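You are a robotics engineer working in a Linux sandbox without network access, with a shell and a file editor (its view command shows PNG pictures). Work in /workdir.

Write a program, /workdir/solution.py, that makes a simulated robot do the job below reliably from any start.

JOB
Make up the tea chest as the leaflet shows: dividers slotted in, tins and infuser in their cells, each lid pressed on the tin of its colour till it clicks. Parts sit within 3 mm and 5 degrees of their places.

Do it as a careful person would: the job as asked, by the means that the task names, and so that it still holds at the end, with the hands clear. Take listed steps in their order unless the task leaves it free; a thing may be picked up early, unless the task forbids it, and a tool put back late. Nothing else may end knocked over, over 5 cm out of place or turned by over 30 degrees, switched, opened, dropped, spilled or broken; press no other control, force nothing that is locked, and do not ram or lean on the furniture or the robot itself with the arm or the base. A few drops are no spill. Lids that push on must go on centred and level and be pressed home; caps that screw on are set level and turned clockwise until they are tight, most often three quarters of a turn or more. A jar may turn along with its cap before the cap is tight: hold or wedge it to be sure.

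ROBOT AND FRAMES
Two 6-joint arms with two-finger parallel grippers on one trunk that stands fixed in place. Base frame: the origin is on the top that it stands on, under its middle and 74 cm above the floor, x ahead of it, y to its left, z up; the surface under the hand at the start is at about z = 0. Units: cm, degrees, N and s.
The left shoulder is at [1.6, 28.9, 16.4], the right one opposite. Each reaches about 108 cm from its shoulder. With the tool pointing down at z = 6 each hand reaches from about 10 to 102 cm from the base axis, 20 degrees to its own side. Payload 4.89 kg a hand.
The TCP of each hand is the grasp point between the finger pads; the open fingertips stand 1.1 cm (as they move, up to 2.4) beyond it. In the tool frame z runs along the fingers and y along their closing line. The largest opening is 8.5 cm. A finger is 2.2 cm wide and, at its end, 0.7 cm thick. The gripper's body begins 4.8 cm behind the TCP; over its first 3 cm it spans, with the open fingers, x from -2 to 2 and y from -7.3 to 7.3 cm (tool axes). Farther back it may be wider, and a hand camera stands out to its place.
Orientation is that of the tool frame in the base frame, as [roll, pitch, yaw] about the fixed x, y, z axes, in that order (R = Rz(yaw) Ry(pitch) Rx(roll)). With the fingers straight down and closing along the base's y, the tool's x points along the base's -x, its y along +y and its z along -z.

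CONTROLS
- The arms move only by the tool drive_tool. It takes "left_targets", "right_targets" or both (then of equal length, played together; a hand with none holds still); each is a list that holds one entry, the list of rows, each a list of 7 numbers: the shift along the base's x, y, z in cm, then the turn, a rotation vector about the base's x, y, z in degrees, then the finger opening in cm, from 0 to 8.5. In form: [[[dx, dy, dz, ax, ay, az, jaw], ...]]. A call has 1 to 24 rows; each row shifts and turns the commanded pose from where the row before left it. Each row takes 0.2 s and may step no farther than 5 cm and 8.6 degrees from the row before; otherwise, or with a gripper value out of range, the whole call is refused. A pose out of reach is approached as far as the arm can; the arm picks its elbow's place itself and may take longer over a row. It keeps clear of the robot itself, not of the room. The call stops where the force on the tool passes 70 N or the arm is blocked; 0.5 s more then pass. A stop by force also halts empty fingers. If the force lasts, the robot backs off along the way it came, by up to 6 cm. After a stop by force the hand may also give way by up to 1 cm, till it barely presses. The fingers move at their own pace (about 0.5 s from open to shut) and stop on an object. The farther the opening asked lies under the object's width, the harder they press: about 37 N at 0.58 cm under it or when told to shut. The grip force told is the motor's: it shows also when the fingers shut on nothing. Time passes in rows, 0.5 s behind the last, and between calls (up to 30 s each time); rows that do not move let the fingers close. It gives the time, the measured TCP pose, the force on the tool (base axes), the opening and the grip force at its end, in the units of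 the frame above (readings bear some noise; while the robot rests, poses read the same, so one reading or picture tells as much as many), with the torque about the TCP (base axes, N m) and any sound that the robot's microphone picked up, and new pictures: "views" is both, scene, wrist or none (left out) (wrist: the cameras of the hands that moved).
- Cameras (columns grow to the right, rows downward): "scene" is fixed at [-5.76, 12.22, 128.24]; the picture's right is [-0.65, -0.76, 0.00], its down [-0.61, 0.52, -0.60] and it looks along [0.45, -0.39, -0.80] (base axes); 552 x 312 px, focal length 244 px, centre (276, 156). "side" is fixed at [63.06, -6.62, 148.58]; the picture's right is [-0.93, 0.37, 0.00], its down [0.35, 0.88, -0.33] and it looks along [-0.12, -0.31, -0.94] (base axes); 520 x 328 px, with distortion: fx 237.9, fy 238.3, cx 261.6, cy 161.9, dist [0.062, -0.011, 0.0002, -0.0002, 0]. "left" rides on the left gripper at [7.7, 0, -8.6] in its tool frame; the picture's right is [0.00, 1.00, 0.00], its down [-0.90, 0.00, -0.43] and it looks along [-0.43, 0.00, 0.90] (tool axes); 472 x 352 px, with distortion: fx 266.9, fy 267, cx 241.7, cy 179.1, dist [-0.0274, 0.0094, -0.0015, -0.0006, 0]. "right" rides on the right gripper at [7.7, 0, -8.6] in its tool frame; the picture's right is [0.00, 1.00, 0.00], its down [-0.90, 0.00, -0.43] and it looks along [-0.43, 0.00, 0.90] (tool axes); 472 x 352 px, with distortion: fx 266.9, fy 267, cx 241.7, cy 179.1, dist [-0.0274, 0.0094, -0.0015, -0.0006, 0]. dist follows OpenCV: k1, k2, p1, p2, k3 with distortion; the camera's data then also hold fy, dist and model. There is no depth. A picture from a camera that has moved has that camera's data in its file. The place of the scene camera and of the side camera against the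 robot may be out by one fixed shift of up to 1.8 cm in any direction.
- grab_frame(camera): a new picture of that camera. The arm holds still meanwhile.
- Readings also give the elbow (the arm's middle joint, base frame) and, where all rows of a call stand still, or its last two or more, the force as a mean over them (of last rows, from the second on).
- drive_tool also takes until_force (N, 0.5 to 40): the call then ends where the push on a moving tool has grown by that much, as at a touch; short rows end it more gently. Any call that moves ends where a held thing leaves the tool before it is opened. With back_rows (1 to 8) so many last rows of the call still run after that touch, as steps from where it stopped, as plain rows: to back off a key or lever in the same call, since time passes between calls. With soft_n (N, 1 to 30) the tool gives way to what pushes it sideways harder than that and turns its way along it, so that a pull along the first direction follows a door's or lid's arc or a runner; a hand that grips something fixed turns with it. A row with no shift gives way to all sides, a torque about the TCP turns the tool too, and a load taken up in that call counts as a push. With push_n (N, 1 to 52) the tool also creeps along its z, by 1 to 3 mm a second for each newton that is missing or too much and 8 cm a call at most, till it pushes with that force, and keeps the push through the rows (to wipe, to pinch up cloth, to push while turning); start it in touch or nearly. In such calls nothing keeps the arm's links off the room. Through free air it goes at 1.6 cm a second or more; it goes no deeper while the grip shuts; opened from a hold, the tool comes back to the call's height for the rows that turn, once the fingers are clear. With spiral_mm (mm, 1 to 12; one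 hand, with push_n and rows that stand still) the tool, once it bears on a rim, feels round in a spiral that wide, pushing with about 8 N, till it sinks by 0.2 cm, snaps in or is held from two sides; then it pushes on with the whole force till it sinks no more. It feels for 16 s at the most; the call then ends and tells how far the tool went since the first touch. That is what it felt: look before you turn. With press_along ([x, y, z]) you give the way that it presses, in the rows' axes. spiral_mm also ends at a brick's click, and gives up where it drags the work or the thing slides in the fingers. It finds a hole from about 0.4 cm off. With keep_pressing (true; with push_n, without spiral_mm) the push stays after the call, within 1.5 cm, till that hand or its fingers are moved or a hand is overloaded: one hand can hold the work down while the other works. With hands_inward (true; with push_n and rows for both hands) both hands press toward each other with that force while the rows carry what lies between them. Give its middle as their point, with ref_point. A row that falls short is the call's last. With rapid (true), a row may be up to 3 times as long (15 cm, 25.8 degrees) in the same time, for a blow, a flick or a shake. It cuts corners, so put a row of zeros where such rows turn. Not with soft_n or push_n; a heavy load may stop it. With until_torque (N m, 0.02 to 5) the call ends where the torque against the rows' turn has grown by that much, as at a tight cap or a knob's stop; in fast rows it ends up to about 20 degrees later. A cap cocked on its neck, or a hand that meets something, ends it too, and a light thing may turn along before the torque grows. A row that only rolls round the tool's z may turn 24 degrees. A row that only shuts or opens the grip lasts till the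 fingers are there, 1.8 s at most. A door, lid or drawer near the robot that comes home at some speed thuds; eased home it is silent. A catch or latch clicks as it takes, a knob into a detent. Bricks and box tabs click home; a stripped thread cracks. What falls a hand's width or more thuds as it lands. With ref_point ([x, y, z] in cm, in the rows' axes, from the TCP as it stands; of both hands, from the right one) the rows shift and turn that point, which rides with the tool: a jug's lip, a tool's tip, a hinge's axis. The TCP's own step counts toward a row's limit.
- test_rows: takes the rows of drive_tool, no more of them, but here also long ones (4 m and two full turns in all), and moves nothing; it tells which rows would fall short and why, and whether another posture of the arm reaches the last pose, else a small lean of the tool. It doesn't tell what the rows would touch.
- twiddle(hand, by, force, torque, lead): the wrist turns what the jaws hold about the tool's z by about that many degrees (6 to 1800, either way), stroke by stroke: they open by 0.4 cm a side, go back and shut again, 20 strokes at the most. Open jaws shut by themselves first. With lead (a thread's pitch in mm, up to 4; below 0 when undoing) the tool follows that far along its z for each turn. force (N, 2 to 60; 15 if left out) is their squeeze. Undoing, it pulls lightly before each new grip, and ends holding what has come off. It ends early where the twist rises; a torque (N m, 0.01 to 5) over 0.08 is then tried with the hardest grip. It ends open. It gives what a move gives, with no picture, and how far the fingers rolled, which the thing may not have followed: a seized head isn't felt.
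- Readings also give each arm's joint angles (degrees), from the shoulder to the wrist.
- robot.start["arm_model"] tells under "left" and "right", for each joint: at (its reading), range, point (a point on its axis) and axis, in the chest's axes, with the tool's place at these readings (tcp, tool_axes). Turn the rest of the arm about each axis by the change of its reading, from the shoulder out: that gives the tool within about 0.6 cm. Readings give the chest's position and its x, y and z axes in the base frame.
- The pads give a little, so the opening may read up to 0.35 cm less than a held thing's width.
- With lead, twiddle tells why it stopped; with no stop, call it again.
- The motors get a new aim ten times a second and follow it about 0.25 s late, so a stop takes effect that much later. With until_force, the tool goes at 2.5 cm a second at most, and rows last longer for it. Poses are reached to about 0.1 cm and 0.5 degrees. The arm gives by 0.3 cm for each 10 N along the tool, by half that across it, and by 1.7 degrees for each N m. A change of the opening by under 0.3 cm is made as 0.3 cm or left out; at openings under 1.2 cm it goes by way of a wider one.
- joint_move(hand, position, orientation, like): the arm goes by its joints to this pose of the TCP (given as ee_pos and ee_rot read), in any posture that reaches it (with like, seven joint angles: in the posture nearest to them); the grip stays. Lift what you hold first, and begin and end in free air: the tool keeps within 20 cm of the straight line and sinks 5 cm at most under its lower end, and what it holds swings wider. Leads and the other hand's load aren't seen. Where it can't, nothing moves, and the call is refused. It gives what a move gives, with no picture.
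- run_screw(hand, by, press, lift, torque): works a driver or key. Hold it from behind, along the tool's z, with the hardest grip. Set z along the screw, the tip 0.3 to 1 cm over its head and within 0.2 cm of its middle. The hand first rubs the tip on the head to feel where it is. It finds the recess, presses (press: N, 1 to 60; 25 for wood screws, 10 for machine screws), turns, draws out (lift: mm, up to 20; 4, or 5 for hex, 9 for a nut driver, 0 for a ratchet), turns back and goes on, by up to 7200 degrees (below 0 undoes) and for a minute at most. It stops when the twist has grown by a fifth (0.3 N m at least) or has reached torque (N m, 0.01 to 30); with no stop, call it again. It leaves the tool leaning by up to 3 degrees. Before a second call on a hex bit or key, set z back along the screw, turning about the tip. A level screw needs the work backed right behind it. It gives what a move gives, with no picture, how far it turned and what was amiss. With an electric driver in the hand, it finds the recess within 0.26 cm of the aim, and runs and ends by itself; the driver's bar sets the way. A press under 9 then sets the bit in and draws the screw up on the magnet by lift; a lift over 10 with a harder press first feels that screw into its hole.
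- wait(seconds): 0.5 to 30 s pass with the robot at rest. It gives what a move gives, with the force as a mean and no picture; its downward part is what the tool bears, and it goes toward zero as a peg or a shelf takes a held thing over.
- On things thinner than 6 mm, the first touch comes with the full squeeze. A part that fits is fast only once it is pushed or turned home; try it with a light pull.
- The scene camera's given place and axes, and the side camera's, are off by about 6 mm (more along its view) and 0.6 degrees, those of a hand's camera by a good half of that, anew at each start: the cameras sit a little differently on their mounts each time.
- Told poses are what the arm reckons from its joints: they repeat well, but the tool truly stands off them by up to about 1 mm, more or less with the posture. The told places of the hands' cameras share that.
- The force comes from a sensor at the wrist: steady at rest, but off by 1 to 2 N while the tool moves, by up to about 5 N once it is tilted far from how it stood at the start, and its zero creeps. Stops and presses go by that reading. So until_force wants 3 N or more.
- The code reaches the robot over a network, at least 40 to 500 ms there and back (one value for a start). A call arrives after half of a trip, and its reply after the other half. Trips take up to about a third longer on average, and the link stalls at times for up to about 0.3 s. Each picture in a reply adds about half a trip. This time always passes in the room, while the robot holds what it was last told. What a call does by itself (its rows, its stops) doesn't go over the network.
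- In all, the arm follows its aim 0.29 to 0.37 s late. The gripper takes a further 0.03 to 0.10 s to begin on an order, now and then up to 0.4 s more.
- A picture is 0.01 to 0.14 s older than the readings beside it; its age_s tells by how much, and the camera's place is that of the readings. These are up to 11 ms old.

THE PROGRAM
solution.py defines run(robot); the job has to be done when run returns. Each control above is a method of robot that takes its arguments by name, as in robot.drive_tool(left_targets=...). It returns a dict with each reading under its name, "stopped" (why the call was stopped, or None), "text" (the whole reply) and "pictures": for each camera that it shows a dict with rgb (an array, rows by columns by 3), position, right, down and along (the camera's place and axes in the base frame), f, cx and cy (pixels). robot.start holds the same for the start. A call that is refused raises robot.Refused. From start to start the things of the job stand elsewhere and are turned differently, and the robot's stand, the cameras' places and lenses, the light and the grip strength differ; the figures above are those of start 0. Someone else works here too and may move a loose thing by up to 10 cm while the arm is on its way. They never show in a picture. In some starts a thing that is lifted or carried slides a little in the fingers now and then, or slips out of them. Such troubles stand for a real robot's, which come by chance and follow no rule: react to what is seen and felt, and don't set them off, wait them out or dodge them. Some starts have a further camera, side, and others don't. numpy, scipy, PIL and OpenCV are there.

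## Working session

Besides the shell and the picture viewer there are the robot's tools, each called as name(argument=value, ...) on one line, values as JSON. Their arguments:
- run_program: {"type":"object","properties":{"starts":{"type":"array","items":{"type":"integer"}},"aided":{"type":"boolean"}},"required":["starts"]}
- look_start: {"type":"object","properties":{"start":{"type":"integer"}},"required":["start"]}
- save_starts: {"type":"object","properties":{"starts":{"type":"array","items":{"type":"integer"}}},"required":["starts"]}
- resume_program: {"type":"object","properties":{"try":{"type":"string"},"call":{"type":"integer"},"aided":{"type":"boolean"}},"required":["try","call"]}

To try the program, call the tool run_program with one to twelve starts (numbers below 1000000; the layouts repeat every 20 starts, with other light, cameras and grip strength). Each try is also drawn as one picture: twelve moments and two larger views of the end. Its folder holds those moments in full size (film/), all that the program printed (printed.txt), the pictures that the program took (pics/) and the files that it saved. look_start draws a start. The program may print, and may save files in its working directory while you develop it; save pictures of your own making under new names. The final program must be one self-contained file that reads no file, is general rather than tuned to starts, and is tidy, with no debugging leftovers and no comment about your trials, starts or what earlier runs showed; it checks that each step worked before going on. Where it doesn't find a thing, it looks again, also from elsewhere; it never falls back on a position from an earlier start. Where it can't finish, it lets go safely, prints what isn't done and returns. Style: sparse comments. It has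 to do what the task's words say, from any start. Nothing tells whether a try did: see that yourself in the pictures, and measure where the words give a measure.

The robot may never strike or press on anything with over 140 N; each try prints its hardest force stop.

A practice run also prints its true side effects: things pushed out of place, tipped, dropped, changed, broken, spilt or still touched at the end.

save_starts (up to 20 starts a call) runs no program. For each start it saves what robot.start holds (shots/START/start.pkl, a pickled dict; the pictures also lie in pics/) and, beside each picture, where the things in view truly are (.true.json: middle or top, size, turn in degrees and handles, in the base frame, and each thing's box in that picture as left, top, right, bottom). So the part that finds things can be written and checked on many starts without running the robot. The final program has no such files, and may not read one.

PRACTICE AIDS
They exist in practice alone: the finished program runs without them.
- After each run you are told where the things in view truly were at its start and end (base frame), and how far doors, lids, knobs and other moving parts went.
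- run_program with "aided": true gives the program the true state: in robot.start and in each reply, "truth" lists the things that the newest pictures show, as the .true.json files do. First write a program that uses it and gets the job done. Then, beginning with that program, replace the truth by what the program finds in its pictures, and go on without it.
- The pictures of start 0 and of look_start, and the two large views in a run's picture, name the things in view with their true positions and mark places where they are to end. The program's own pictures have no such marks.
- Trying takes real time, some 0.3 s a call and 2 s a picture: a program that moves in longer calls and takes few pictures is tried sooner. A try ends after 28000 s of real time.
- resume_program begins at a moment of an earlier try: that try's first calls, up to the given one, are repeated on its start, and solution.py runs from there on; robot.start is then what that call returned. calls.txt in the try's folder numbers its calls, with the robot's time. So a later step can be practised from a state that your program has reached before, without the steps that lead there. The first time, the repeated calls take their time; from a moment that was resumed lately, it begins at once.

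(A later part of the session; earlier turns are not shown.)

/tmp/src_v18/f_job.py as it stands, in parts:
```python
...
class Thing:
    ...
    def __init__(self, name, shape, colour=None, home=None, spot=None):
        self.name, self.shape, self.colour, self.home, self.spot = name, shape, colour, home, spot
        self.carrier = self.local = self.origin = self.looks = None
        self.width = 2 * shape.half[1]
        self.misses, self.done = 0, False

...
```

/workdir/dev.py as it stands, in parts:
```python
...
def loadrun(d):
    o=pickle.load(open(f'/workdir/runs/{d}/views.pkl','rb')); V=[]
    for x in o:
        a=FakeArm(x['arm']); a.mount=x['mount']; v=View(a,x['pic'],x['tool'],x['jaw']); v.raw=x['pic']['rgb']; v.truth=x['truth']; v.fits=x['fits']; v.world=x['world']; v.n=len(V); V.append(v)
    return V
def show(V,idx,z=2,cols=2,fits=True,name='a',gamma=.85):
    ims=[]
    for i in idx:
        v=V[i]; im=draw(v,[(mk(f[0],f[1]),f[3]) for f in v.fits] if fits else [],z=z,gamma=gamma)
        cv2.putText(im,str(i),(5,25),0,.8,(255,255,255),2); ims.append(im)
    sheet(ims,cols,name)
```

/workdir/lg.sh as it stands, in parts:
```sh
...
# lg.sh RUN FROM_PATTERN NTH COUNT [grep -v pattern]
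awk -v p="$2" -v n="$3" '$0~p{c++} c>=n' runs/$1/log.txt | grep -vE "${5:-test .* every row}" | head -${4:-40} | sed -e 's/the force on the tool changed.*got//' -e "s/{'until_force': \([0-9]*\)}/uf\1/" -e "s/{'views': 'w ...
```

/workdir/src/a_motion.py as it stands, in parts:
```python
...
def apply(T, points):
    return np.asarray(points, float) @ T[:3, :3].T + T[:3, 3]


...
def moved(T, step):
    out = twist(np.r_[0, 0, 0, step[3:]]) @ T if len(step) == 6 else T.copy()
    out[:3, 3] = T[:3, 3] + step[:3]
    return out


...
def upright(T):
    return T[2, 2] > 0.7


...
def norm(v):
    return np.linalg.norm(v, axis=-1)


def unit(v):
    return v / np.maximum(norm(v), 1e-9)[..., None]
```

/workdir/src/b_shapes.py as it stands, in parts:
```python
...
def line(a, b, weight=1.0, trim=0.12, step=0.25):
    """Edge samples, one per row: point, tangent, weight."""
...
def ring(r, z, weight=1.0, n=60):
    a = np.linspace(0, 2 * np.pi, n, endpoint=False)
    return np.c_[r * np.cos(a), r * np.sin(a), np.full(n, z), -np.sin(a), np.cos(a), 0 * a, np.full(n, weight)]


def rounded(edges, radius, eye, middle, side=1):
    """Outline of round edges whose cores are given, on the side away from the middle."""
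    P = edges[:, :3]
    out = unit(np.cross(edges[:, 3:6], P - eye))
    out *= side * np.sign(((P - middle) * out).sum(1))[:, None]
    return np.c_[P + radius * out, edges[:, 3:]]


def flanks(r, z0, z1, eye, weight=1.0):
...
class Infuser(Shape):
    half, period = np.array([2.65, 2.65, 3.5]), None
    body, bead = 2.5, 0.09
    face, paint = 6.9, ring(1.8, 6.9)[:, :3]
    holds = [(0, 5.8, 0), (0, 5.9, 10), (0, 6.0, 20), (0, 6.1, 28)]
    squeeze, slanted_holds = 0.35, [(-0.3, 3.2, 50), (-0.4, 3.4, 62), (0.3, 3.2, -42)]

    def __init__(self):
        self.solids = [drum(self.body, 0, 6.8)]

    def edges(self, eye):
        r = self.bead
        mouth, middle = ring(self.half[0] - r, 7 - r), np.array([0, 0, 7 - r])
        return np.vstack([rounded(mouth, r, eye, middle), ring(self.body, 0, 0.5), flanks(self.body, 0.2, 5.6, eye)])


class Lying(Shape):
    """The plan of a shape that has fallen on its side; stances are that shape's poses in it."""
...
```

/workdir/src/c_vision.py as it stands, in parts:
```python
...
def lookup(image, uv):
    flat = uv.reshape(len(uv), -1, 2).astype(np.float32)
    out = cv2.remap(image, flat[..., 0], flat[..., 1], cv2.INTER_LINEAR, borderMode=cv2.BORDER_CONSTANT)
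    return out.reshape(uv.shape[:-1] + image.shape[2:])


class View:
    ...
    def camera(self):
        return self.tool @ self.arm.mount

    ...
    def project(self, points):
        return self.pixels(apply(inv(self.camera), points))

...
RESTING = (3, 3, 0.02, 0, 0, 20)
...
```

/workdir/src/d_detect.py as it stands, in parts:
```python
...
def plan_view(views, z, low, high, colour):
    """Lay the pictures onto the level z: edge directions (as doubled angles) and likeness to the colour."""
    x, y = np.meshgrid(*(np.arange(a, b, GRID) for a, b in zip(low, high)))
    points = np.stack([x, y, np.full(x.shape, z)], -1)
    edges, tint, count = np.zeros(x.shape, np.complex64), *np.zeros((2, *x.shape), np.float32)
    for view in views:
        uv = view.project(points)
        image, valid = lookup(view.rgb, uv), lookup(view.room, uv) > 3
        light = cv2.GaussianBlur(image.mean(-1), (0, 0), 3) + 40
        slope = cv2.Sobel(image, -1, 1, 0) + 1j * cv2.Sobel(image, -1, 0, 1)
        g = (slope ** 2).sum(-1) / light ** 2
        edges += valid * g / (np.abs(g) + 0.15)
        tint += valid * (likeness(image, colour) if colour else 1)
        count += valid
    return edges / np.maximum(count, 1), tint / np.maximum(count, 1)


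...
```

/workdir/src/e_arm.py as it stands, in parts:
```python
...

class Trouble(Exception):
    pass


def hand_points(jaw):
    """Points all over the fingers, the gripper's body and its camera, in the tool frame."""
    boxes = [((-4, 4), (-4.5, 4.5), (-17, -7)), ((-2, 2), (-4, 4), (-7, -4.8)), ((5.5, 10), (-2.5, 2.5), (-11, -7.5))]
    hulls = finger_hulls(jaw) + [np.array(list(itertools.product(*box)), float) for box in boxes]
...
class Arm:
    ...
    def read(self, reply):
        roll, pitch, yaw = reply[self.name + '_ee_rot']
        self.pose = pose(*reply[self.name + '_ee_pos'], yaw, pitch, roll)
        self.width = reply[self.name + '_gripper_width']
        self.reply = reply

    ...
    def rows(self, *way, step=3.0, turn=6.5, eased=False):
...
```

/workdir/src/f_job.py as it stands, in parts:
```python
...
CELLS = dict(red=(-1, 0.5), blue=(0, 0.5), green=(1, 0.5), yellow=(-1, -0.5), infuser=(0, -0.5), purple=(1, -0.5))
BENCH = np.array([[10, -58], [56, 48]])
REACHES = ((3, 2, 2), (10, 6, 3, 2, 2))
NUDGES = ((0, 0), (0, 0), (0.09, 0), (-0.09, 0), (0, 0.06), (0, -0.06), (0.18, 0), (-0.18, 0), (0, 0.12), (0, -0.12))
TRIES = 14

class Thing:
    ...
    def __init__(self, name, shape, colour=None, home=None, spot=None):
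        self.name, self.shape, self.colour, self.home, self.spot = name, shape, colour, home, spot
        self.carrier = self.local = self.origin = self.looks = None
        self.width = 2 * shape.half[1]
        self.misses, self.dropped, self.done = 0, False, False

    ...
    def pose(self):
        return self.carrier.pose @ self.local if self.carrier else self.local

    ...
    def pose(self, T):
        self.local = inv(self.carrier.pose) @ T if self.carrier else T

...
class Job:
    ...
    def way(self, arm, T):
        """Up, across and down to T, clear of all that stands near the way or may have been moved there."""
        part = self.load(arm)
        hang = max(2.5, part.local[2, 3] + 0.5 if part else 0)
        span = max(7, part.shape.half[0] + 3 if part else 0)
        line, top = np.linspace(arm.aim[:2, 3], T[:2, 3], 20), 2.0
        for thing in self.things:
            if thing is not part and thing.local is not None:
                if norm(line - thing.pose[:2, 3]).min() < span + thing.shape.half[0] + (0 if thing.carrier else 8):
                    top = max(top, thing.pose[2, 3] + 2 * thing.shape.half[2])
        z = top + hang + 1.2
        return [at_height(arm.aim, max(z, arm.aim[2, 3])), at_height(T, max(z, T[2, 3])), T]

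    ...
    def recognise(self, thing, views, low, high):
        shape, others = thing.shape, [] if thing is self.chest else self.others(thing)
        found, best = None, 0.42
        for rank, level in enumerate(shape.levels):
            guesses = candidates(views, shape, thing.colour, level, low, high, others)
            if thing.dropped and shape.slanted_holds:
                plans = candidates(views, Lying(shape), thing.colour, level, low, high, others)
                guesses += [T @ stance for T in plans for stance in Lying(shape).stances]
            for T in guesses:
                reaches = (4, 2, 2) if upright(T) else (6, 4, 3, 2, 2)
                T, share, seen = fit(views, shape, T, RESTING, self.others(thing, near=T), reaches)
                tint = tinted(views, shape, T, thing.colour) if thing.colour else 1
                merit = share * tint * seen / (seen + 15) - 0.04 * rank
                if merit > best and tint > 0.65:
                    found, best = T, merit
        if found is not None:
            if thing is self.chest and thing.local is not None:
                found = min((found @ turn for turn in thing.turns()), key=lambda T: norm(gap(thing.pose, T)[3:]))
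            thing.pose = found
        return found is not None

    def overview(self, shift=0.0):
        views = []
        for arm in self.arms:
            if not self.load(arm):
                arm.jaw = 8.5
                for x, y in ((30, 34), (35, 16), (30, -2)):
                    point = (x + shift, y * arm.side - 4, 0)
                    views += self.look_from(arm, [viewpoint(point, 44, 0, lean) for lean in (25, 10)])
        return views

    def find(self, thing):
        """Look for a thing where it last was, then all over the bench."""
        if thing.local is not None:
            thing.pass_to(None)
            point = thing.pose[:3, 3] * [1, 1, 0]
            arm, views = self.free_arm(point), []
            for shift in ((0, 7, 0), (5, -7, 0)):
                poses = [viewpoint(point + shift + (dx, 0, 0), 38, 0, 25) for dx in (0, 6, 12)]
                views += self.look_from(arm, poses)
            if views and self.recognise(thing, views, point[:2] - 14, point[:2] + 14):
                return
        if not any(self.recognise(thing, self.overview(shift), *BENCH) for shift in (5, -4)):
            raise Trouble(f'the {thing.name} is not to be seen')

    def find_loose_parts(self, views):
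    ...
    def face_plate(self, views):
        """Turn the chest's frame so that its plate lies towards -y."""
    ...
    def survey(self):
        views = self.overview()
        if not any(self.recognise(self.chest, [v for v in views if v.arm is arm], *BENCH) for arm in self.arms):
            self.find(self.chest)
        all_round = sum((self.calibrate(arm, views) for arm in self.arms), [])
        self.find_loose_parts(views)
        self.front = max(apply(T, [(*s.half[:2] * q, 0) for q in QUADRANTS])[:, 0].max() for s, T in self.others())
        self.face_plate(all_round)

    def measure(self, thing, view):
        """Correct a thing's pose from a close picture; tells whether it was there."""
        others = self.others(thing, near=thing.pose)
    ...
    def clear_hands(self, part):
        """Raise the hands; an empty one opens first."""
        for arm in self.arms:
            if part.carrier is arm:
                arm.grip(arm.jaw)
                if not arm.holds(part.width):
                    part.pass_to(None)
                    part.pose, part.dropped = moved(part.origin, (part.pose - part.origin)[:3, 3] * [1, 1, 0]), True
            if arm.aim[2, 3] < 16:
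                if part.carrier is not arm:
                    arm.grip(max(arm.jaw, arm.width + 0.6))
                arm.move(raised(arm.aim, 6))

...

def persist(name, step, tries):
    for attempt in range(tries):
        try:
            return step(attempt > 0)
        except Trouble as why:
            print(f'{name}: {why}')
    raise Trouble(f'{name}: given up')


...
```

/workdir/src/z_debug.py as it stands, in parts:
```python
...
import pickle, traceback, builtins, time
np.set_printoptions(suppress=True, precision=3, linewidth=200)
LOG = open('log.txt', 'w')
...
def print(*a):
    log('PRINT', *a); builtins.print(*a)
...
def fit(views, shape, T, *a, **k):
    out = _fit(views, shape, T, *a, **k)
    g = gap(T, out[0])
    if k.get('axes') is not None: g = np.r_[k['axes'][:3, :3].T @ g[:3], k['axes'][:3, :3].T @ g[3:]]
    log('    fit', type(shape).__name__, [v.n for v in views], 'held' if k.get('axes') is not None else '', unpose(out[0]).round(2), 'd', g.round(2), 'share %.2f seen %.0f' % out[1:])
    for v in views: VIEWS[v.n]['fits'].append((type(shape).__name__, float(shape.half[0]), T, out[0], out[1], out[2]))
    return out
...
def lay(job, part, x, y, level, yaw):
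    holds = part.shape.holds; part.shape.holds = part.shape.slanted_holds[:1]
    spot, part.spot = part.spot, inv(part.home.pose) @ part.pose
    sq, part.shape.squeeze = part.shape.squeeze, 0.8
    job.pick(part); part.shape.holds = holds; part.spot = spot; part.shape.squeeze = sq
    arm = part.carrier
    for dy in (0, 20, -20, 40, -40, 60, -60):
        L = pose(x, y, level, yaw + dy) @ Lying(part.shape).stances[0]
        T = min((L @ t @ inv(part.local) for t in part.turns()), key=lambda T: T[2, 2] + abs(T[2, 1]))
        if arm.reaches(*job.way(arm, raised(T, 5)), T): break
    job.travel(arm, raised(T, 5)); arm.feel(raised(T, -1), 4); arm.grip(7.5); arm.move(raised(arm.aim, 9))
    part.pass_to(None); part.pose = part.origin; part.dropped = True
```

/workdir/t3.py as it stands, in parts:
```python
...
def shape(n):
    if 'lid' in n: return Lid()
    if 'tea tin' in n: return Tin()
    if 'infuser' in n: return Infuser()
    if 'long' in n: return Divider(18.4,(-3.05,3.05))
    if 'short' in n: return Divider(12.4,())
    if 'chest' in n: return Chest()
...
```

```bash
cd /workdir; ls runs | tail -3; grep -vE "test .* every row" runs/028_start13/log.txt | sed -e 's/the force on the tool changed.*got//' -e 's/  */ /g' -e 's/ M \[[^]]*\]//' | grep -vE "^ #[0-9]+ t[0-9]+ [lr] (2[0-9]|1[0-9]) " | cut -c1-170 | sed -n '8,150p'
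```

```text
026_start13
027_start13
028_start13
 #7 t892 l 3 [0. 0. 0.] -> [ 42.69 25.28 6.59 -45. 49.9 -0. ] w 5.01 g 22.4 F [0.5, -0.3, 2.6] 
 #8 t893 l 2 [0. 0. 0.] {'views': 'wrist'} -> [ 42.69 25.28 6.59 -45. 49.9 -0. ] w 5.01 g 21.4 F [0.3, -0.4, 2.7] 
 view 1 ('truth-belief', array([-0.02, 0.05, -0. ]), 'tilt', 0, [2.0, 9.0])
 fit Infuser [1] [41.8 26.12 2. 0. 0. -0. ] d [-0.02 -0.02 0. -0. -0. 0. ] share 0.49 seen 49
 fit Infuser [1] [41.75 26.19 1.98 0. 0. -0. ] d [-0.05 0.07 -0.02 0. 0. -0. ] share 0.81 seen 49
 fit Infuser [1] [41.72 26.2 1.47 0. 0. -0. ] d [-0.08 0.08 -0.54 0. 0. -0. ] share 0.58 seen 49
 APPARENT infuser held [0.07 0.01 0.05 0.81]
 #9 t895 l 4 [0. 0. 1.6] {'until_force': 14} -> [ 42.71 25.3 8.16 -45. 49.9 0.1 ] w 5.01 g 21.6 F [0.8, -0.3, 1.6] 
 TILTED {'name': 'tea infuser', 'centre': [38.0, 24.4, 8.7], 'size': [5.3, 5.3, 7.0], 'yaw': 163.0, 'tilt': 69, 'foot_top_z': [4.1, 13.3]}
 #12 t904 l 9 [-1.36 -0.13 0.65] -> [ 36.96 24.7 10.9 -140.1 -40.3 -0.2 ] w 5.01 g 22.0 F [0.0, 0.3, -0.5] 
 TILTED {'name': 'tea infuser', 'centre': [36.1, 24.0, 9.6], 'size': [5.3, 5.3, 7.0], 'yaw': 130.0, 'tilt': 90, 'foot_top_z': [6.0, 13.2]}
 TILTED {'name': 'tea infuser', 'centre': [36.1, 24.0, 4.6], 'size': [5.3, 5.3, 7.0], 'yaw': 131.0, 'tilt': 89, 'foot_top_z': [1.0, 8.3]}
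 #14 t910 l 3 [0. 0. 0.] -> [ 36.93 24.69 5.9 -140. -40.3 -0.2 ] w 7.53 g 0.2 F [-0.9, 0.2, 0.2] 
 TILTED {'name': 'tea infuser', 'centre': [35.8, 24.3, 4.6], 'size': [5.3, 5.3, 7.0], 'yaw': 131.0, 'tilt': 89, 'foot_top_z': [1.2, 8.0]}
 #15 t913 l 7 [0. 0. 9.] -> [ 36.96 24.69 14.93 -140.1 -40.2 -0.1 ] w 7.53 g 0.0 F [-0.5, 0.3, -0.4] 
 #19 t924 l 2 [0. 0. 0.] {'views': 'wrist'} -> [32.95 29.93 33.03 -0.4 25.1 0.1 ] w 8.52 g 0.0 F [0.0, 0.2, 1.1] 
 view 2
 #22 t928 l 2 [0. 0. 0.] {'views': 'wrist'} -> [37.93 12. 32.98 -0.1 24.9 -0.1 ] w 8.52 g 0.1 F [-0.5, 1.0, 1.5] 
 view 3
 #25 t933 l 2 [0. 0. 0.] {'views': 'wrist'} -> [33. -5.93 33. -0.1 24.9 -0.1 ] w 8.52 g 0.0 F [-0.2, 0.5, 1.1] 
 view 4
 #28 t942 r 9 [-2.99 12.05 7.02] -> [ 32.95 -38.01 32.96 0.2 24.8 0.1 ] w 8.52 g 0.1 F [-0.3, -1.2, 0.7] 
 #29 t943 r 2 [0. 0. 0.] {'views': 'wrist'} -> [ 32.95 -38.01 32.96 0.2 24.8 0.1 ] w 8.52 g 0.0 F [-0.3, -1.2, 0.6] 
 view 5
 #32 t948 r 2 [0. 0. 0.] {'views': 'wrist'} -> [ 37.93 -19.96 32.96 0.2 24.8 0.1 ] w 8.52 g 0.1 F [0.2, -1.5, 0.1] 
 view 6
 #35 t953 r 2 [0. 0. 0.] {'views': 'wrist'} -> [32.9 -2. 32.97 0.2 24.8 0.1 ] w 8.52 g 0.1 F [-0.1, -1.1, 1.0] 
 view 7
 #39 t963 l 2 [0. 0. 0.] {'views': 'wrist'} -> [37.91 29.93 32.96 -0.2 24.9 -0.1 ] w 8.52 g 0.0 F [0.2, 0.5, 0.9] 
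 view 8
 #42 t968 l 2 [0. 0. 0.] {'views': 'wrist'} -> [42.92 12.05 32.93 -0.2 24.9 -0.1 ] w 8.52 g 0.1 F [-0.3, 0.5, 1.2] 
 view 9
 #45 t973 l 2 [0. 0. 0.] {'views': 'wrist'} -> [37.95 -6.01 32.91 0.3 24.9 0. ] w 8.52 g 0.1 F [-0.3, 0.5, 1.2] 
 view 10
 #48 t981 r 9 [ 1.95 12.06 6.96] -> [ 37.93 -37.97 32.88 -0.1 24.9 -0.1 ] w 8.52 g 0.0 F [0.4, -1.4, 0.1] 
 #49 t983 r 2 [0. 0. 0.] {'views': 'wrist'} -> [ 37.92 -37.98 32.88 -0.2 24.9 -0.1 ] w 8.52 g 0.1 F [0.2, -1.4, 0.1] 
 view 11
 #52 t988 r 2 [0. 0. 0.] {'views': 'wrist'} -> [ 42.99 -20. 32.87 -0.2 24.9 -0.1 ] w 8.52 g 0.1 F [-0.3, -1.3, 0.2] 
 view 12
 #55 t992 r 2 [0. 0. 0.] {'views': 'wrist'} -> [37.98 -2.05 32.98 -0.2 24.9 -0.1 ] w 8.52 g 0.0 F [-0.2, -1.8, 0.0] 
 view 13
RECOVER infuser
 #59 t1003 l 2 [0. 0. 0.] {'views': 'wrist'} -> [32.97 29.99 32.9 0.2 25.1 0.1 ] w 8.52 g 0.1 F [-0.4, 0.8, 0.7] 
 view 14
 #62 t1007 l 2 [0. 0. 0.] {'views': 'wrist'} -> [37.96 11.96 32.86 0.2 25.1 0.1 ] w 8.52 g 0.0 F [0.1, 1.0, 0.9] 
 view 15
 #65 t1012 l 2 [0. 0. 0.] {'views': 'wrist'} -> [32.89 -5.99 32.96 0.2 25.1 0.1 ] w 8.52 g 0.1 F [0.2, 0.7, 0.9] 
 view 16
 #68 t1021 r 9 [-3.03 12.08 6.99] -> [ 32.89 -38.01 32.87 -0.1 25.1 -0.2 ] w 8.52 g 0.0 F [0.2, -1.6, 0.3] 
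 #69 t1022 r 2 [0. 0. 0.] {'views': 'wrist'} -> [ 32.89 -38.01 32.87 -0.1 25.1 -0.1 ] w 8.52 g 0.1 F [0.1, -1.8, -0.1] 
 view 17
 #72 t1027 r 2 [0. 0. 0.] {'views': 'wrist'} -> [ 37.99 -20.03 32.93 -0.1 25.1 -0.1 ] w 8.52 g 0.1 F [-0.3, -1.5, -0.2] 
 view 18
 #75 t1032 r 2 [0. 0. 0.] {'views': 'wrist'} -> [32.97 -1.99 32.97 0.1 25.1 0.2 ] w 8.52 g 0.0 F [0.4, -1.6, -0.8] 
 view 19
RECOGNISE infuser 
 fit Infuser [14, 15, 16, 17, 18, 19] [55.95 15.97 2. 0. 0. 0. ] d [ 0.19 -0.04 0. 0. 0. 0. ] share 0.35 seen 125
 fit Infuser [14, 15, 16, 17, 18, 19] [ 54.92 -10.07 2. 0. 0. 0. ] d [-0.08 0.3 -0. 0. 0. 0. ] share 0.34 seen 178
 fit Infuser [14, 15, 16, 17, 18, 19] [51.53 -5.76 2. 0. 0. 0. ] d [ 0.16 0.23 -0. 0. 0. 0. ] share 0.28 seen 210
 fit Infuser [14, 15, 16, 17, 18, 19] [ 33.24 22. 4.65 0. 90. -40.74] d [-0.14 -0.31 0. -0. -0. 2.15] share 0.76 seen 340
 fit Infuser [14, 15, 16, 17, 18, 19] [ 38.59 26.58 4.65 0. 90. 139.6 ] d [-0.25 -0.09 0. -0. -0. 1.81] share 0.73 seen 366
 fit Infuser [14, 15, 16, 17, 18, 19] [ 60.02 -3.28 4.65 0. 90. 175.48] d [0.55 0.78 0. 0. 0. 9.39] share 0.37 seen 210
 fit Infuser [14, 15, 16, 17, 18, 19] [52.77 -4.08 4.65 0. 90. 0.05] d [ 0.27 -0.61 0. 0. 0. 4.81] share 0.35 seen 164
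 fit Infuser [14, 15, 16, 17, 18, 19] [ 58.03 -9.8 4.65 0. 90. -178.74] d [ 0.05 -0.3 -0. 0. -0. 0.64] share 0.28 seen 249
 fit Infuser [14, 15, 16, 17, 18, 19] [51.86 -9.61 4.65 0. 90. 0.04] d [ 0.87 -0.34 0. 0. 0. 1.86] share 0.33 seen 186
 fit Infuser [14, 15, 16, 17, 18, 19] [35.97 23.35 0. 0. 0. 0. ] d [ 0.1 -0.28 0. 0. 0. 0. ] share 0.40 seen 376
 fit Infuser [14, 15, 16, 17, 18, 19] [54.98 -5.08 -0. 0. 0. 0. ] d [ 0.11 -0.2 -0. 0. 0. 0. ] share 0.29 seen 236
 fit Infuser [14, 15, 16, 17, 18, 19] [52.58 -3.88 -0. 0. 0. 0. ] d [ 0.07 -0.13 -0. 0. 0. 0. ] share 0.30 seen 247
 fit Infuser [14, 15, 16, 17, 18, 19] [ 54.63 -13.21 2.65 0. 90. -83.79] d [ 0.19 -0.47 -0. 0. 0. 0.67] share 0.50 seen 191
 fit Infuser [14, 15, 16, 17, 18, 19] [55.47 -5.49 2.65 0. 90. 96.42] d [ 0.19 0.3 -0. 0. 0. 0.46] share 0.52 seen 203
 fit Infuser [14, 15, 16, 17, 18, 19] [ 55.33 -6.71 2.65 0. 90. -84.06] d [ 1.01 -0.1 -0. 0. 0. 0.95] share 0.51 seen 214
 fit Infuser [14, 15, 16, 17, 18, 19] [55.93 0.29 2.65 0. 90. 94.14] d [ 0.78 -0.05 -0. 0. 0. 2.74] share 0.48 seen 223
 fit Infuser [14, 15, 16, 17, 18, 19] [ 33.74 23.4 2.65 0. 90. -41.16] d [-0.14 -0.27 0. 0. 0. 2.57] share 0.43 seen 335
 fit Infuser [14, 15, 16, 17, 18, 19] [ 38.86 27.78 2.65 0. 90. 140.32] d [-0.48 -0.26 -0. 0. 0. 1.09] share 0.45 seen 369
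PICK infuser
 #79 t1048 l 9 [-0.06 -0.03 -4.14] {'until_force': 8} -> [36.78 25.1 11.18 40.4 48. -0.2 ] w 7.83 g 0.1 F [-0.4, 0.4, -0.1] 
 #80 t1050 l 2 [0. 0. 0.] {'views': 'wrist'} -> [36.79 25.1 11.19 40.4 47.9 -0.2 ] w 7.83 g 0.1 F [-0.4, 0.7, 0.1] 
 view 20
 fit Infuser [20] [ 33.16 22.06 4.65 0. 90. -39.94] d [-0.08 0.06 -0. 0. 0. -0.8 ] share 0.70 seen 70
 fit Infuser [20] [ 33.16 22.05 4.65 0. 90. -39.99] d [-0.08 0.06 -0. 0. 0. -0.75] share 0.70 seen 70
 #81 t1052 l 5 [-0.04 0.01 -0.5 ] -> [36.7 25.06 10.67 39.9 48. -0.2 ] w 6.72 g 0.2 F [-0.7, 0.8, 0.0] 
 #83 t1056 l 3 [0. 0. 0.] -> [36.75 25.1 5.7 39.9 47.9 -0.2 ] w 5.01 g 22.0 F [-0.6, 0.7, 0.5] 
 TILTED {'name': 'tea infuser', 'centre': [35.9, 24.3, 4.6], 'size': [5.3, 5.3, 7.0], 'yaw': 131.0, 'tilt': 89, 'foot_top_z': [1.2, 8.0]}
 #84 t1057 l 2 [0. 0. 0.] {'views': 'wrist'} -> [36.75 25.1 5.7 39.9 48. -0.2 ] w 5.01 g 21.4 F [-0.9, 0.7, 0.4] 
 view 21 ('truth-belief', array([ 0.07, -0.02, -0.05]), 'tilt', 89, [1.2, 8.0])
 fit Infuser [21] [ 33.17 22.04 4.66 -86.68 89.83 -126.73] d [ 0.02 -0.02 0. 0. -0. 0. ] share 0.45 seen 43
 fit Infuser [21] [ 33.23 22.1 4.45 -86.68 89.83 -126.73] d [ 0.06 0.05 -0.21 -0. -0. 0. ] share 0.76 seen 41
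 fit Infuser [21] [ 33.23 22.1 4.45 -86.68 89.83 -126.73] d [ 0.06 0.06 -0.21 -0. -0. 0. ] share 0.76 seen 41
 APPARENT infuser held [-0.07 0. 0.22 0.76]
 #85 t1059 l 4 [0. 0. 1.6] {'until_force': 14} -> [36.74 25.18 7.28 39.9 47.9 -0.2 ] w 5.01 g 21.6 F [-0.5, 0.5, -0.9] 
 TILTED {'name': 'tea infuser', 'centre': [35.9, 24.4, 6.2], 'size': [5.3, 5.3, 7.0], 'yaw': 131.0, 'tilt': 89, 'foot_top_z': [2.8, 9.6]}
PRINT infuser: it has fallen over and must be stood up first
RECOVER infuser
 #86 t1061 l 3 [0. 0. 0.] -> [36.73 25.18 7.27 39.9 48. -0.2 ] w 5.01 g 21.4 F [-0.6, 0.5, -1.0] 
 TILTED {'name': 'tea infuser', 'centre': [35.8, 24.4, 6.2], 'size': [5.3, 5.3, 7.0], 'yaw': 131.0, 'tilt': 89, 'foot_top_z': [2.8, 9.6]}
 #87 t1063 l 6 [0. 0. 6.] -> [36.74 25.15 13.27 39.9 48. -0.2 ] w 5.01 g 21.7 F [-0.6, 0.8, -1.0] 
 TILTED {'name': 'tea infuser', 'centre': [35.8, 24.4, 12.2], 'size': [5.3, 5.3, 7.0], 'yaw': 131.0, 'tilt': 89, 'foot_top_z': [8.8, 15.6]}
SET_DOWN infuser
 #88 test left left hand would fall short: row 4 (row 4: the arm would meet the robot's body; short by 6.6 cm and 0
 #89 test left left hand would fall short: row 4 (row 4: the arm would meet the robot's body; short by 9.4 cm and 0
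 #93 t1076 l 3 [0. 0. 0.] -> [ 40.71 25.88 6.67 15.1 -42.2 -0.2 ] w 5.76 g 0.0 F [-0.7, -1.7, 2.1] 
 #94 t1078 l 6 [0. 0. 6.] -> [ 40.72 25.9 12.67 15.1 -42.2 -0.2 ] w 5.76 g 0.1 F [-0.4, -2.0, 1.3] 
PICK infuser
 #97 t1085 l 2 [0. 0. 0.] {'views': 'wrist'} -> [41.81 26.07 15.35 0.1 -0.2 -0.1 ] w 7.89 g 0.0 F [-0.7, -0.3, 1.3] 
 view 22
 fit Infuser [22] [41.82 26.12 2. 15. 0. 0. ] d [ 0.02 -0.01 -0. 0. 0. 0. ] share 0.66 seen 85
 fit Infuser [22] [41.5 26.19 2. 15. 0. 0. ] d [-0.3 0.06 -0. 0. 0. 0. ] share 0.53 seen 85
 #98 t1087 l 5 [ 0.01 0.03 -0.51] -> [41.78 26.11 14.81 0.1 -0.2 -0.1 ] w 6.75 g 0.1 F [-0.6, -0.5, 2.0] 
 #100 t1092 l 3 [0. 0. 0.] -> [41.84 26.09 9.86 0.1 0.1 0.4 ] w 5.28 g 17.7 F [-1.0, -0.5, 4.6] 
 #101 t1093 l 2 [0. 0. 0.] {'views': 'wrist'} -> [41.84 26.09 9.86 0.1 0.1 0.4 ] w 5.28 g 17.9 F [-1.2, -0.3, 4.5] 
 view 23 ('truth-belief', array([-0.02, -0.02, -0. ]), 'tilt', 0, [2.0, 9.0])
 fit Infuser [23] [41.82 26.11 2. 15.1 -0.1 0.39] d [ 0. -0.03 -0. -0. -0. -0. ] share 0.63 seen 71
 fit Infuser [23] [41.79 26.11 2.05 15.1 -0.1 0.39] d [-0.03 -0. 0.04 0. -0. -0. ] share 0.63 seen 71
 fit Infuser [23] [42.12 26.11 1.38 15.1 -0.1 0.39] d [ 0.29 -0. -0.62 0. -0. -0. ] share 0.61 seen 74
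 APPARENT infuser held [-0. -0. -0.05 0.63]
 #102 t1095 l 4 [0. 0. 1.6] {'until_force': 14} -> [41.78 26.08 11.36 0.1 0.1 0.3 ] w 5.28 g 18.3 F [-0.6, -0.3, 0.9] 
PUT infuser
 #105 t1103 l 4 [-0.91 -3.43 0. ] -> [ 33.06 -6.55 18.55 -110.5 0.2 0.3 ] w 5.28 g 18.4 F [-0.6, 0.5, 1.3] 
 #106 t1104 l 1 [ 0.07 0.05 -0.48] {'until_force': 8} -> [ 33.18 -6.52 18.02 -110.5 0.2 0.3 ] w 5.28 g 18.0 F [-0.6, -0.2, 1.4] 
 #107 t1105 l 2 [0. 0. 0.] {'views': 'wrist'} -> [ 33.17 -6.51 18.03 -110.5 0.2 0.3 ] w 5.28 g 17.8 F [-0.6, 0.0, 1.3] 
 view 24 ('truth-belief', array([0.03, 0.08, 0.03]), 'tilt', 0, [10.2, 17.2])
 fit Chest [24] [31.87 -3.69 0.01 24.65 0. 0. ] d [ 0.01 -0.01 -0. 0. 0. 0.07] share 0.74 seen 130
 fit Chest [24] [31.87 -3.69 0.01 24.66 0. 0. ] d [ 0.01 -0.01 -0. 0. 0. 0.08] share 0.74 seen 130
 fit Infuser [24] [ 33.2 -6.44 10.23 -95.5 0.02 0.32] d [ 0.01 0.04 0.05 -0. 0. -0. ] share 0.70 seen 71
 fit Infuser [24] [ 33.14 -6.61 10.07 -95.5 0.02 0.32] d [-0.05 -0.12 -0.1 -0. 0. -0. ] share 0.69 seen 71
 APPARENT infuser held [ 0. -0.01 -0.07 0.7 ]
 #108 t1108 l 5 [ 0.02 -0. -0. ] -> [ 33.17 -6.51 18.03 -110.5 0.2 0.3 ] w 5.28 g 17.8 F [-0.6, 0.1, 1.5] 
 #109 t1110 l 9 [-0. 0.02 -4.18] {'until_force': 5} -> [ 33.18 -6.52 13.92 -110.5 0.2 0.3 ] w 5.28 g 18.0 F [-0.5, 0.0, 1.4] 
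 #110 t1112 l 6 [ 0. 0. -0.85] -> [ 33.17 -6.52 13.04 -110.5 -0.1 -0.1 ] w 5.28 g 18.3 F [-0.3, -0.4, 1.6] 
 #111 t1114 l 6 [ 0.02 0.04 -0.02] -> [ 33.14 -6.45 13.06 -110.5 0.2 -0.2 ] w 5.28 g 18.3 F [-0.4, -0.5, 1.4] 
 #112 t1116 l 6 [ 0.04 -0.04 -0.03] -> [ 33.23 -6.52 13. -110. 0.1 -0.1 ] w 5.28 g 18.1 F [-0.4, 0.1, 1.5] 
 #113 t1118 l 6 [-0.04 0.02 0.01] -> [ 33.21 -6.43 13. -110.5 0. 0. ] w 5.28 g 18.4 F [-0.7, -0.1, 1.5] 
 settled in 4 miss [[-0.043, -0.044, 0.019], [-0.03, -0.045, 0.01]] [ 0.09 -0.04 0.15]
 #114 t1121 l 8 [ 0. 0. -0.9] {'until_force': 4} -> [ 33.18 -6.42 12.17 -110.5 0. 0. ] w 5.28 g 18.0 F [-0.6, -0.1, 1.6] 
 #116 t1128 l 3 [0. 0. 0.] -> [ 33.19 -6.51 8.63 -110.5 0. 0. ] w 5.67 g 0.1 F [-0.5, -0.2, 1.8] 
 #117 t1130 l 6 [0. 0. 6.] -> [ 33.18 -6.47 14.61 -110.5 0.1 0. ] w 5.67 g 0.2 F [-0.5, 0.0, 1.4] 
 #118 t1132 l 2 [0. 0. 0.] {'views': 'wrist'} -> [ 33.19 -6.47 14.6 -110.5 0.1 0. ] w 8.28 g 0.0 F [-0.5, -0.4, 1.4] 
 view 25
 fit Infuser [25] [ 33.18 -6.45 0.77 -95.35 0. 0. ] d [ 0.04 0.01 -0.03 0. -0. 0. ] share 0.88 seen 69
 fit Infuser [25] [ 33.18 -6.45 0.77 -95.35 0. 0. ] d [ 0.04 0.01 -0.03 0. -0. 0. ] share 0.88 seen 69
 APPARENT infuser CHECK [0.03 0.03 0.02 0.88]
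CPU 5.978198533
```

```bash
cd /workdir; python - <<'EOF'
from dev import *
V=loadrun('028_start13')
show(V,[14,15,20,21],z=1.8,cols=2,fits=False)
T=pose(33.2,22.05,4.65,0,0,0)@pose(yaw=40)@pose(pitch=90)
for i in (8,9,14,15,20):
    v=V[i]; z=np.arange(-0.5,7.6,0.5); P=apply(T,np.c_[0*z,0*z,z])+[0,0,2.5]
    rgb=lookup(v.rgb,v.project(P)); hsv=cv2.cvtColor(rgb[None].astype(np.float32),cv2.COLOR_RGB2HSV)[0]
    print(i,hsv[:,1].round(2))
EOF
```

```text
8 [0.53 0.33 0.13 0.13 0.13 0.13 0.13 0.12 0.13 0.13 0.13 0.13 0.13 0.15 0.16 0.28 0.65]
9 [0.53 0.34 0.15 0.14 0.15 0.15 0.14 0.15 0.14 0.16 0.15 0.16 0.15 0.22 0.24 0.4  0.67]
14 [0.53 0.35 0.14 0.13 0.13 0.13 0.13 0.12 0.12 0.13 0.13 0.13 0.13 0.19 0.19 0.38 0.64]
15 [0.56 0.31 0.14 0.14 0.14 0.13 0.14 0.14 0.13 0.14 0.14 0.13 0.13 0.23 0.24 0.44 0.62]
20 [0.49 0.42 0.1  0.13 0.13 0.13 0.13 0.13 0.13 0.14 0.14 0.13 0.14 0.17 0.18 0.43 0.69]
```

View /workdir/v/a.png

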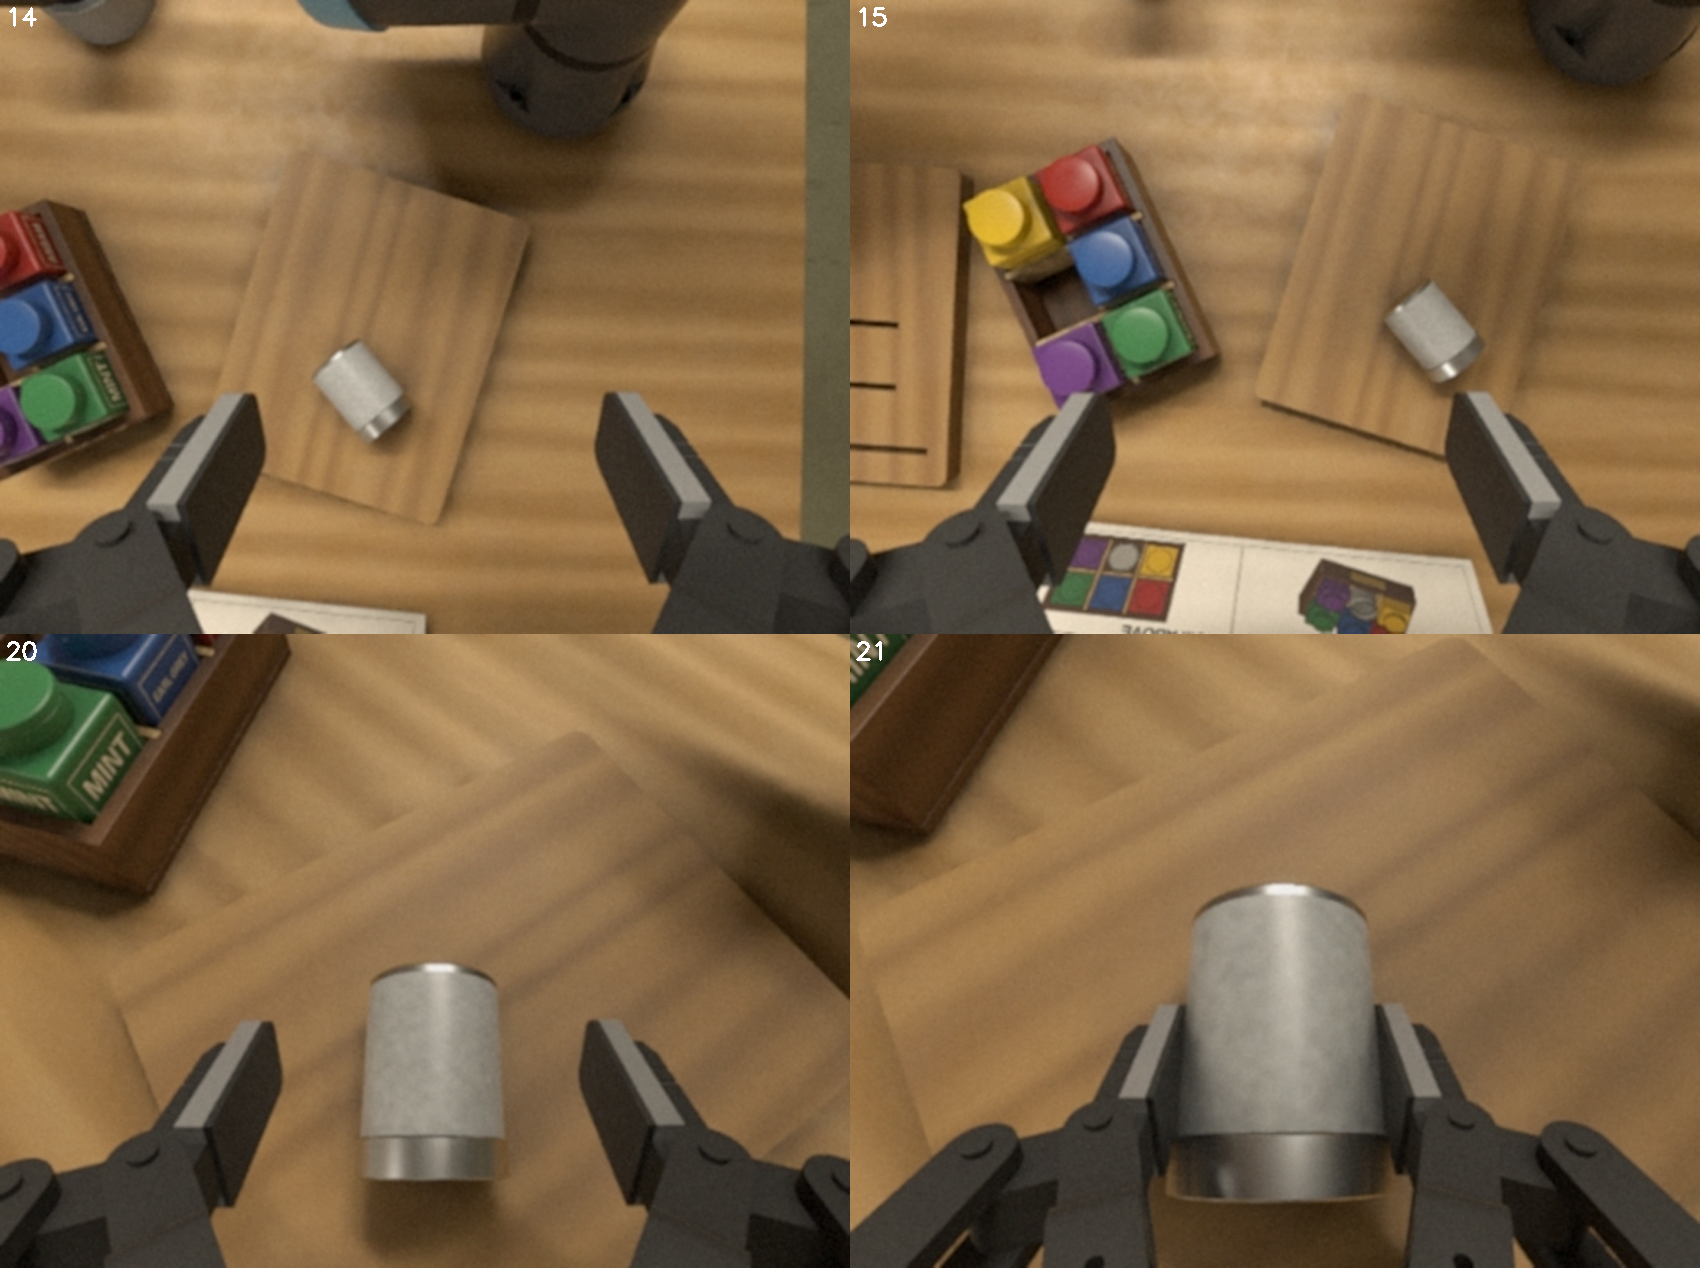

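```bash
cd /workdir; python - <<'EOF'
def sub(f,a,b,n=1):
    s=open(f).read(); assert s.count(a)>=1,(f,a); open(f,'w').write(s.replace(a,b) if n==0 else s.replace(a,b,n))
sub('src/b_shapes.py',"""        return np.vstack([rounded(mouth, r, eye, middle), ring(self.body, 0, 0.5), flanks(self.body, 0.2, 5.6, eye)])
""","""        rows = [rounded(mouth, r, eye, middle), ring(self.body, 0, 0.5), flanks(self.body, 0.2, 5.6, eye)]
        if eye[2] < norm(eye[:2]):
            rows.append(ring(self.body + 0.05, self.collar))
        return np.vstack(rows)
""")
sub('src/b_shapes.py',"body, bead = 2.5, 0.09","body, collar, bead = 2.5, 5.8, 0.09")
EOF
cat > t18.py <<'EOF'
from dev import *
import warnings; warnings.simplefilter('ignore')
V=loadrun('028_start13')
for c in (5.6,5.7,5.8,5.9,6.0):
    Infuser.collar=c; sh=Infuser()
    for idx in ([14,15,16,17,18,19],[8,9,10],[20]):
        out=[]
        for st in Lying(sh).stances:
            T,share,seen=fit([V[i] for i in idx],sh,pose(35.9,24.3,2,40)@st,RESTING,(),(6,4,3,2,2))
            out.append((apply(T,(0,0,3.5)).round(2).tolist(),round(float(share),2)))
        print(c,idx,out)
EOF
python t18.py
```

```text
5.6 [14, 15, 16, 17, 18, 19] [([35.91, 24.31, 4.65], 0.77), ([35.93, 24.31, 4.65], 0.63)]
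5.6 [8, 9, 10] [([35.91, 24.29, 4.65], 0.77), ([35.94, 24.31, 4.65], 0.62)]
5.6 [20] [([35.94, 24.39, 4.65], 0.66), ([35.99, 24.43, 4.65], 0.52)]
5.7 [14, 15, 16, 17, 18, 19] [([35.88, 24.29, 4.65], 0.77), ([35.93, 24.31, 4.65], 0.63)]
5.7 [8, 9, 10] [([35.89, 24.28, 4.65], 0.79), ([35.94, 24.32, 4.65], 0.62)]
5.7 [20] [([35.86, 24.31, 4.65], 0.73), ([35.99, 24.43, 4.65], 0.52)]
5.8 [14, 15, 16, 17, 18, 19] [([35.86, 24.26, 4.65], 0.75), ([35.93, 24.31, 4.65], 0.63)]
5.8 [8, 9, 10] [([35.89, 24.27, 4.65], 0.78), ([35.94, 24.32, 4.65], 0.62)]
5.8 [20] [([35.84, 24.3, 4.65], 0.69), ([35.99, 24.43, 4.65], 0.51)]
5.9 [14, 15, 16, 17, 18, 19] [([35.87, 24.27, 4.65], 0.71), ([35.93, 24.31, 4.65], 0.62)]
5.9 [8, 9, 10] [([35.89, 24.27, 4.65], 0.74), ([35.94, 24.32, 4.65], 0.62)]
5.9 [20] [([35.83, 24.29, 4.65], 0.65), ([35.99, 24.43, 4.65], 0.5)]
6.0 [14, 15, 16, 17, 18, 19] [([35.88, 24.27, 4.65], 0.68), ([35.92, 24.31, 4.65], 0.63)]
6.0 [8, 9, 10] [([35.89, 24.27, 4.65], 0.7), ([35.94, 24.32, 4.65], 0.62)]
6.0 [20] [([35.84, 24.3, 4.65], 0.59), ([35.99, 24.43, 4.65], 0.5)]
```

```bash
cd /workdir; cat t12.py; python - <<'EOF'
def sub(f,a,b,n=1):
    s=open(f).read(); assert s.count(a)>=1,(f,a); open(f,'w').write(s.replace(a,b) if n==0 else s.replace(a,b,n))
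sub('src/b_shapes.py',"2.5, 5.8, 0.09","2.5, 5.7, 0.09")
sub('src/e_arm.py',"""class Trouble(Exception):
    pass
""","""class Trouble(Exception):
    pass


class Lost(Trouble):
    pass
""")
F='src/f_job.py'
sub(F,"""BENCH = np.array([[10, -58], [56, 48]])
""","""BENCH, TABLE = np.array([[10, -58], [56, 48]]), np.array([[0, -68], [72, 68]])
LOOKOUTS = np.array([(30, 34), (35, 16), (30, -2)])
OUTSKIRTS = np.array([(18, 54), (40, 54), (54, 42), (50, 20), (28, 30), (28, 6)])
""")
sub(F,"self.misses, self.dropped, self.done = 0, False, False","self.misses, self.done = 0, False")
sub(F,"if thing.dropped and shape.slanted_holds:","if shape.slanted_holds and thing.origin is not None:")
sub(F,"merit = share * tint * seen / (seen + 15) - 0.04 * rank","merit = share * tint * seen / (seen + 15) - 0.04 * rank - 0.08 * (not upright(T))")
sub(F,"def overview(self, shift=0.0):","def overview(self, spots=LOOKOUTS):")
sub(F,"""                for x, y in ((30, 34), (35, 16), (30, -2)):
                    point = (x + shift, y * arm.side - 4, 0)
""","""                for x, y in spots:
                    point = (x, y * arm.side - 4, 0)
""")
sub(F,'''"""Look for a thing where it last was, then all over the bench."""''','''"""Look for a thing where it last was, then all over the bench, then farther out."""''')
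sub(F,"""        if not any(self.recognise(thing, self.overview(shift), *BENCH) for shift in (5, -4)):
            raise Trouble(f'the {thing.name} is not to be seen')
""","""        for spots, area in ((LOOKOUTS + (5, 0), BENCH), (OUTSKIRTS, TABLE)):
            if self.recognise(thing, self.overview(spots), *area):
                return
        raise Lost(f'the {thing.name} is not to be seen')
""")
sub(F,"""        self.face_plate(all_round)
""","""        self.face_plate(all_round)
        for part in self.parts:
            part.origin = part.pose
""")
sub(F,"""part.pose, part.dropped = moved(part.origin, (part.pose - part.origin)[:3, 3] * [1, 1, 0]), True""","""part.pose = moved(part.origin, (part.pose - part.origin)[:3, 3] * [1, 1, 0])""")
sub(F,"""def persist(name, step, tries):
    for attempt in range(tries):
        try:
            return step(attempt > 0)
        except Trouble as why:
            print(f'{name}: {why}')
""","""def persist(name, step, tries, searches=3):
    for attempt in range(tries):
        try:
            return step(attempt > 0)
        except Trouble as why:
            print(f'{name}: {why}')
            searches -= isinstance(why, Lost)
            if not searches:
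                break
""")
sub(F,"""        line, top = np.linspace(arm.aim[:2, 3], T[:2, 3], 20), 2.0
""","""        line = np.linspace(arm.aim[:2, 3], T[:2, 3], 20)
        top = LEAFLET if part and line[:, 0].max() > self.front + 6 else 2.0
""")
sub(F,"TRIES = 14","LEAFLET, TRIES = 27, 14")
sub('src/d_detect.py',"""        image, valid = lookup(view.rgb, uv), lookup(view.room, uv) > 3
""","""        steep = unit(view.camera[:3, 3] - points)[..., 2] ** 4
        image, valid = lookup(view.rgb, uv), (lookup(view.room, uv) > 3) * steep
""")
sub('src/d_detect.py',"edges / np.maximum(count, 1), tint / np.maximum(count, 1)","edges / np.maximum(count, 0.2), tint / np.maximum(count, 0.2)")
sub('src/z_debug.py',"; part.dropped = True","")
sub('src/z_debug.py',"np.set_printoptions(","import warnings; warnings.simplefilter('ignore')\nnp.set_printoptions(")
EOF
grep -n "unpose" src/[a-y]_*.py
```

```text
from dev import *
import time
def job():
    j=Job.__new__(Job); j.chest=Thing('chest',Chest()); j.parts=leaflet_steps(j.chest); j.things=[j.chest]+j.parts; return j
for d in sys.argv[1:]:
    V=loadrun(d); k=next(v.n for v in V if all(p is not None for n,p,c in v.world))
    mounts={v.arm.name:v.arm.mount for v in V[k:]}
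    vs=V[:6]
    for v in vs: v.arm.mount=mounts.get(v.arm.name,v.arm.mount); v.mask_fingers()
    j=job(); j.chest.pose=V[k].world[0][1]; o=[]
    for part in sorted(j.parts, key=lambda part: -part.shape.half.prod()):
        ok=j.recognise(part,vs,*BENCH)
        e=min(norm(gap(p,part.pose)[:3]) for n,p,c in V[k].world if n==part.name) if ok else -1
        o.append(f'{e:.2f}')
    print(d,*o)
src/a_motion.py:20:def unpose(T):
src/e_arm.py:48:        c = unpose(T @ DOWN)
src/f_job.py:211:                yaw = unpose(chest.pose)[3] - 90 * side
src/f_job.py:300:        turn = pose(yaw=unpose(hold @ DOWN)[3])
src/f_job.py:301:        x, _, z, _, pitch, _ = unpose(DOWN @ part.local @ turn)
src/f_job.py:348:        x, y, _, yaw, _, _ = unpose(divider.pose)
```

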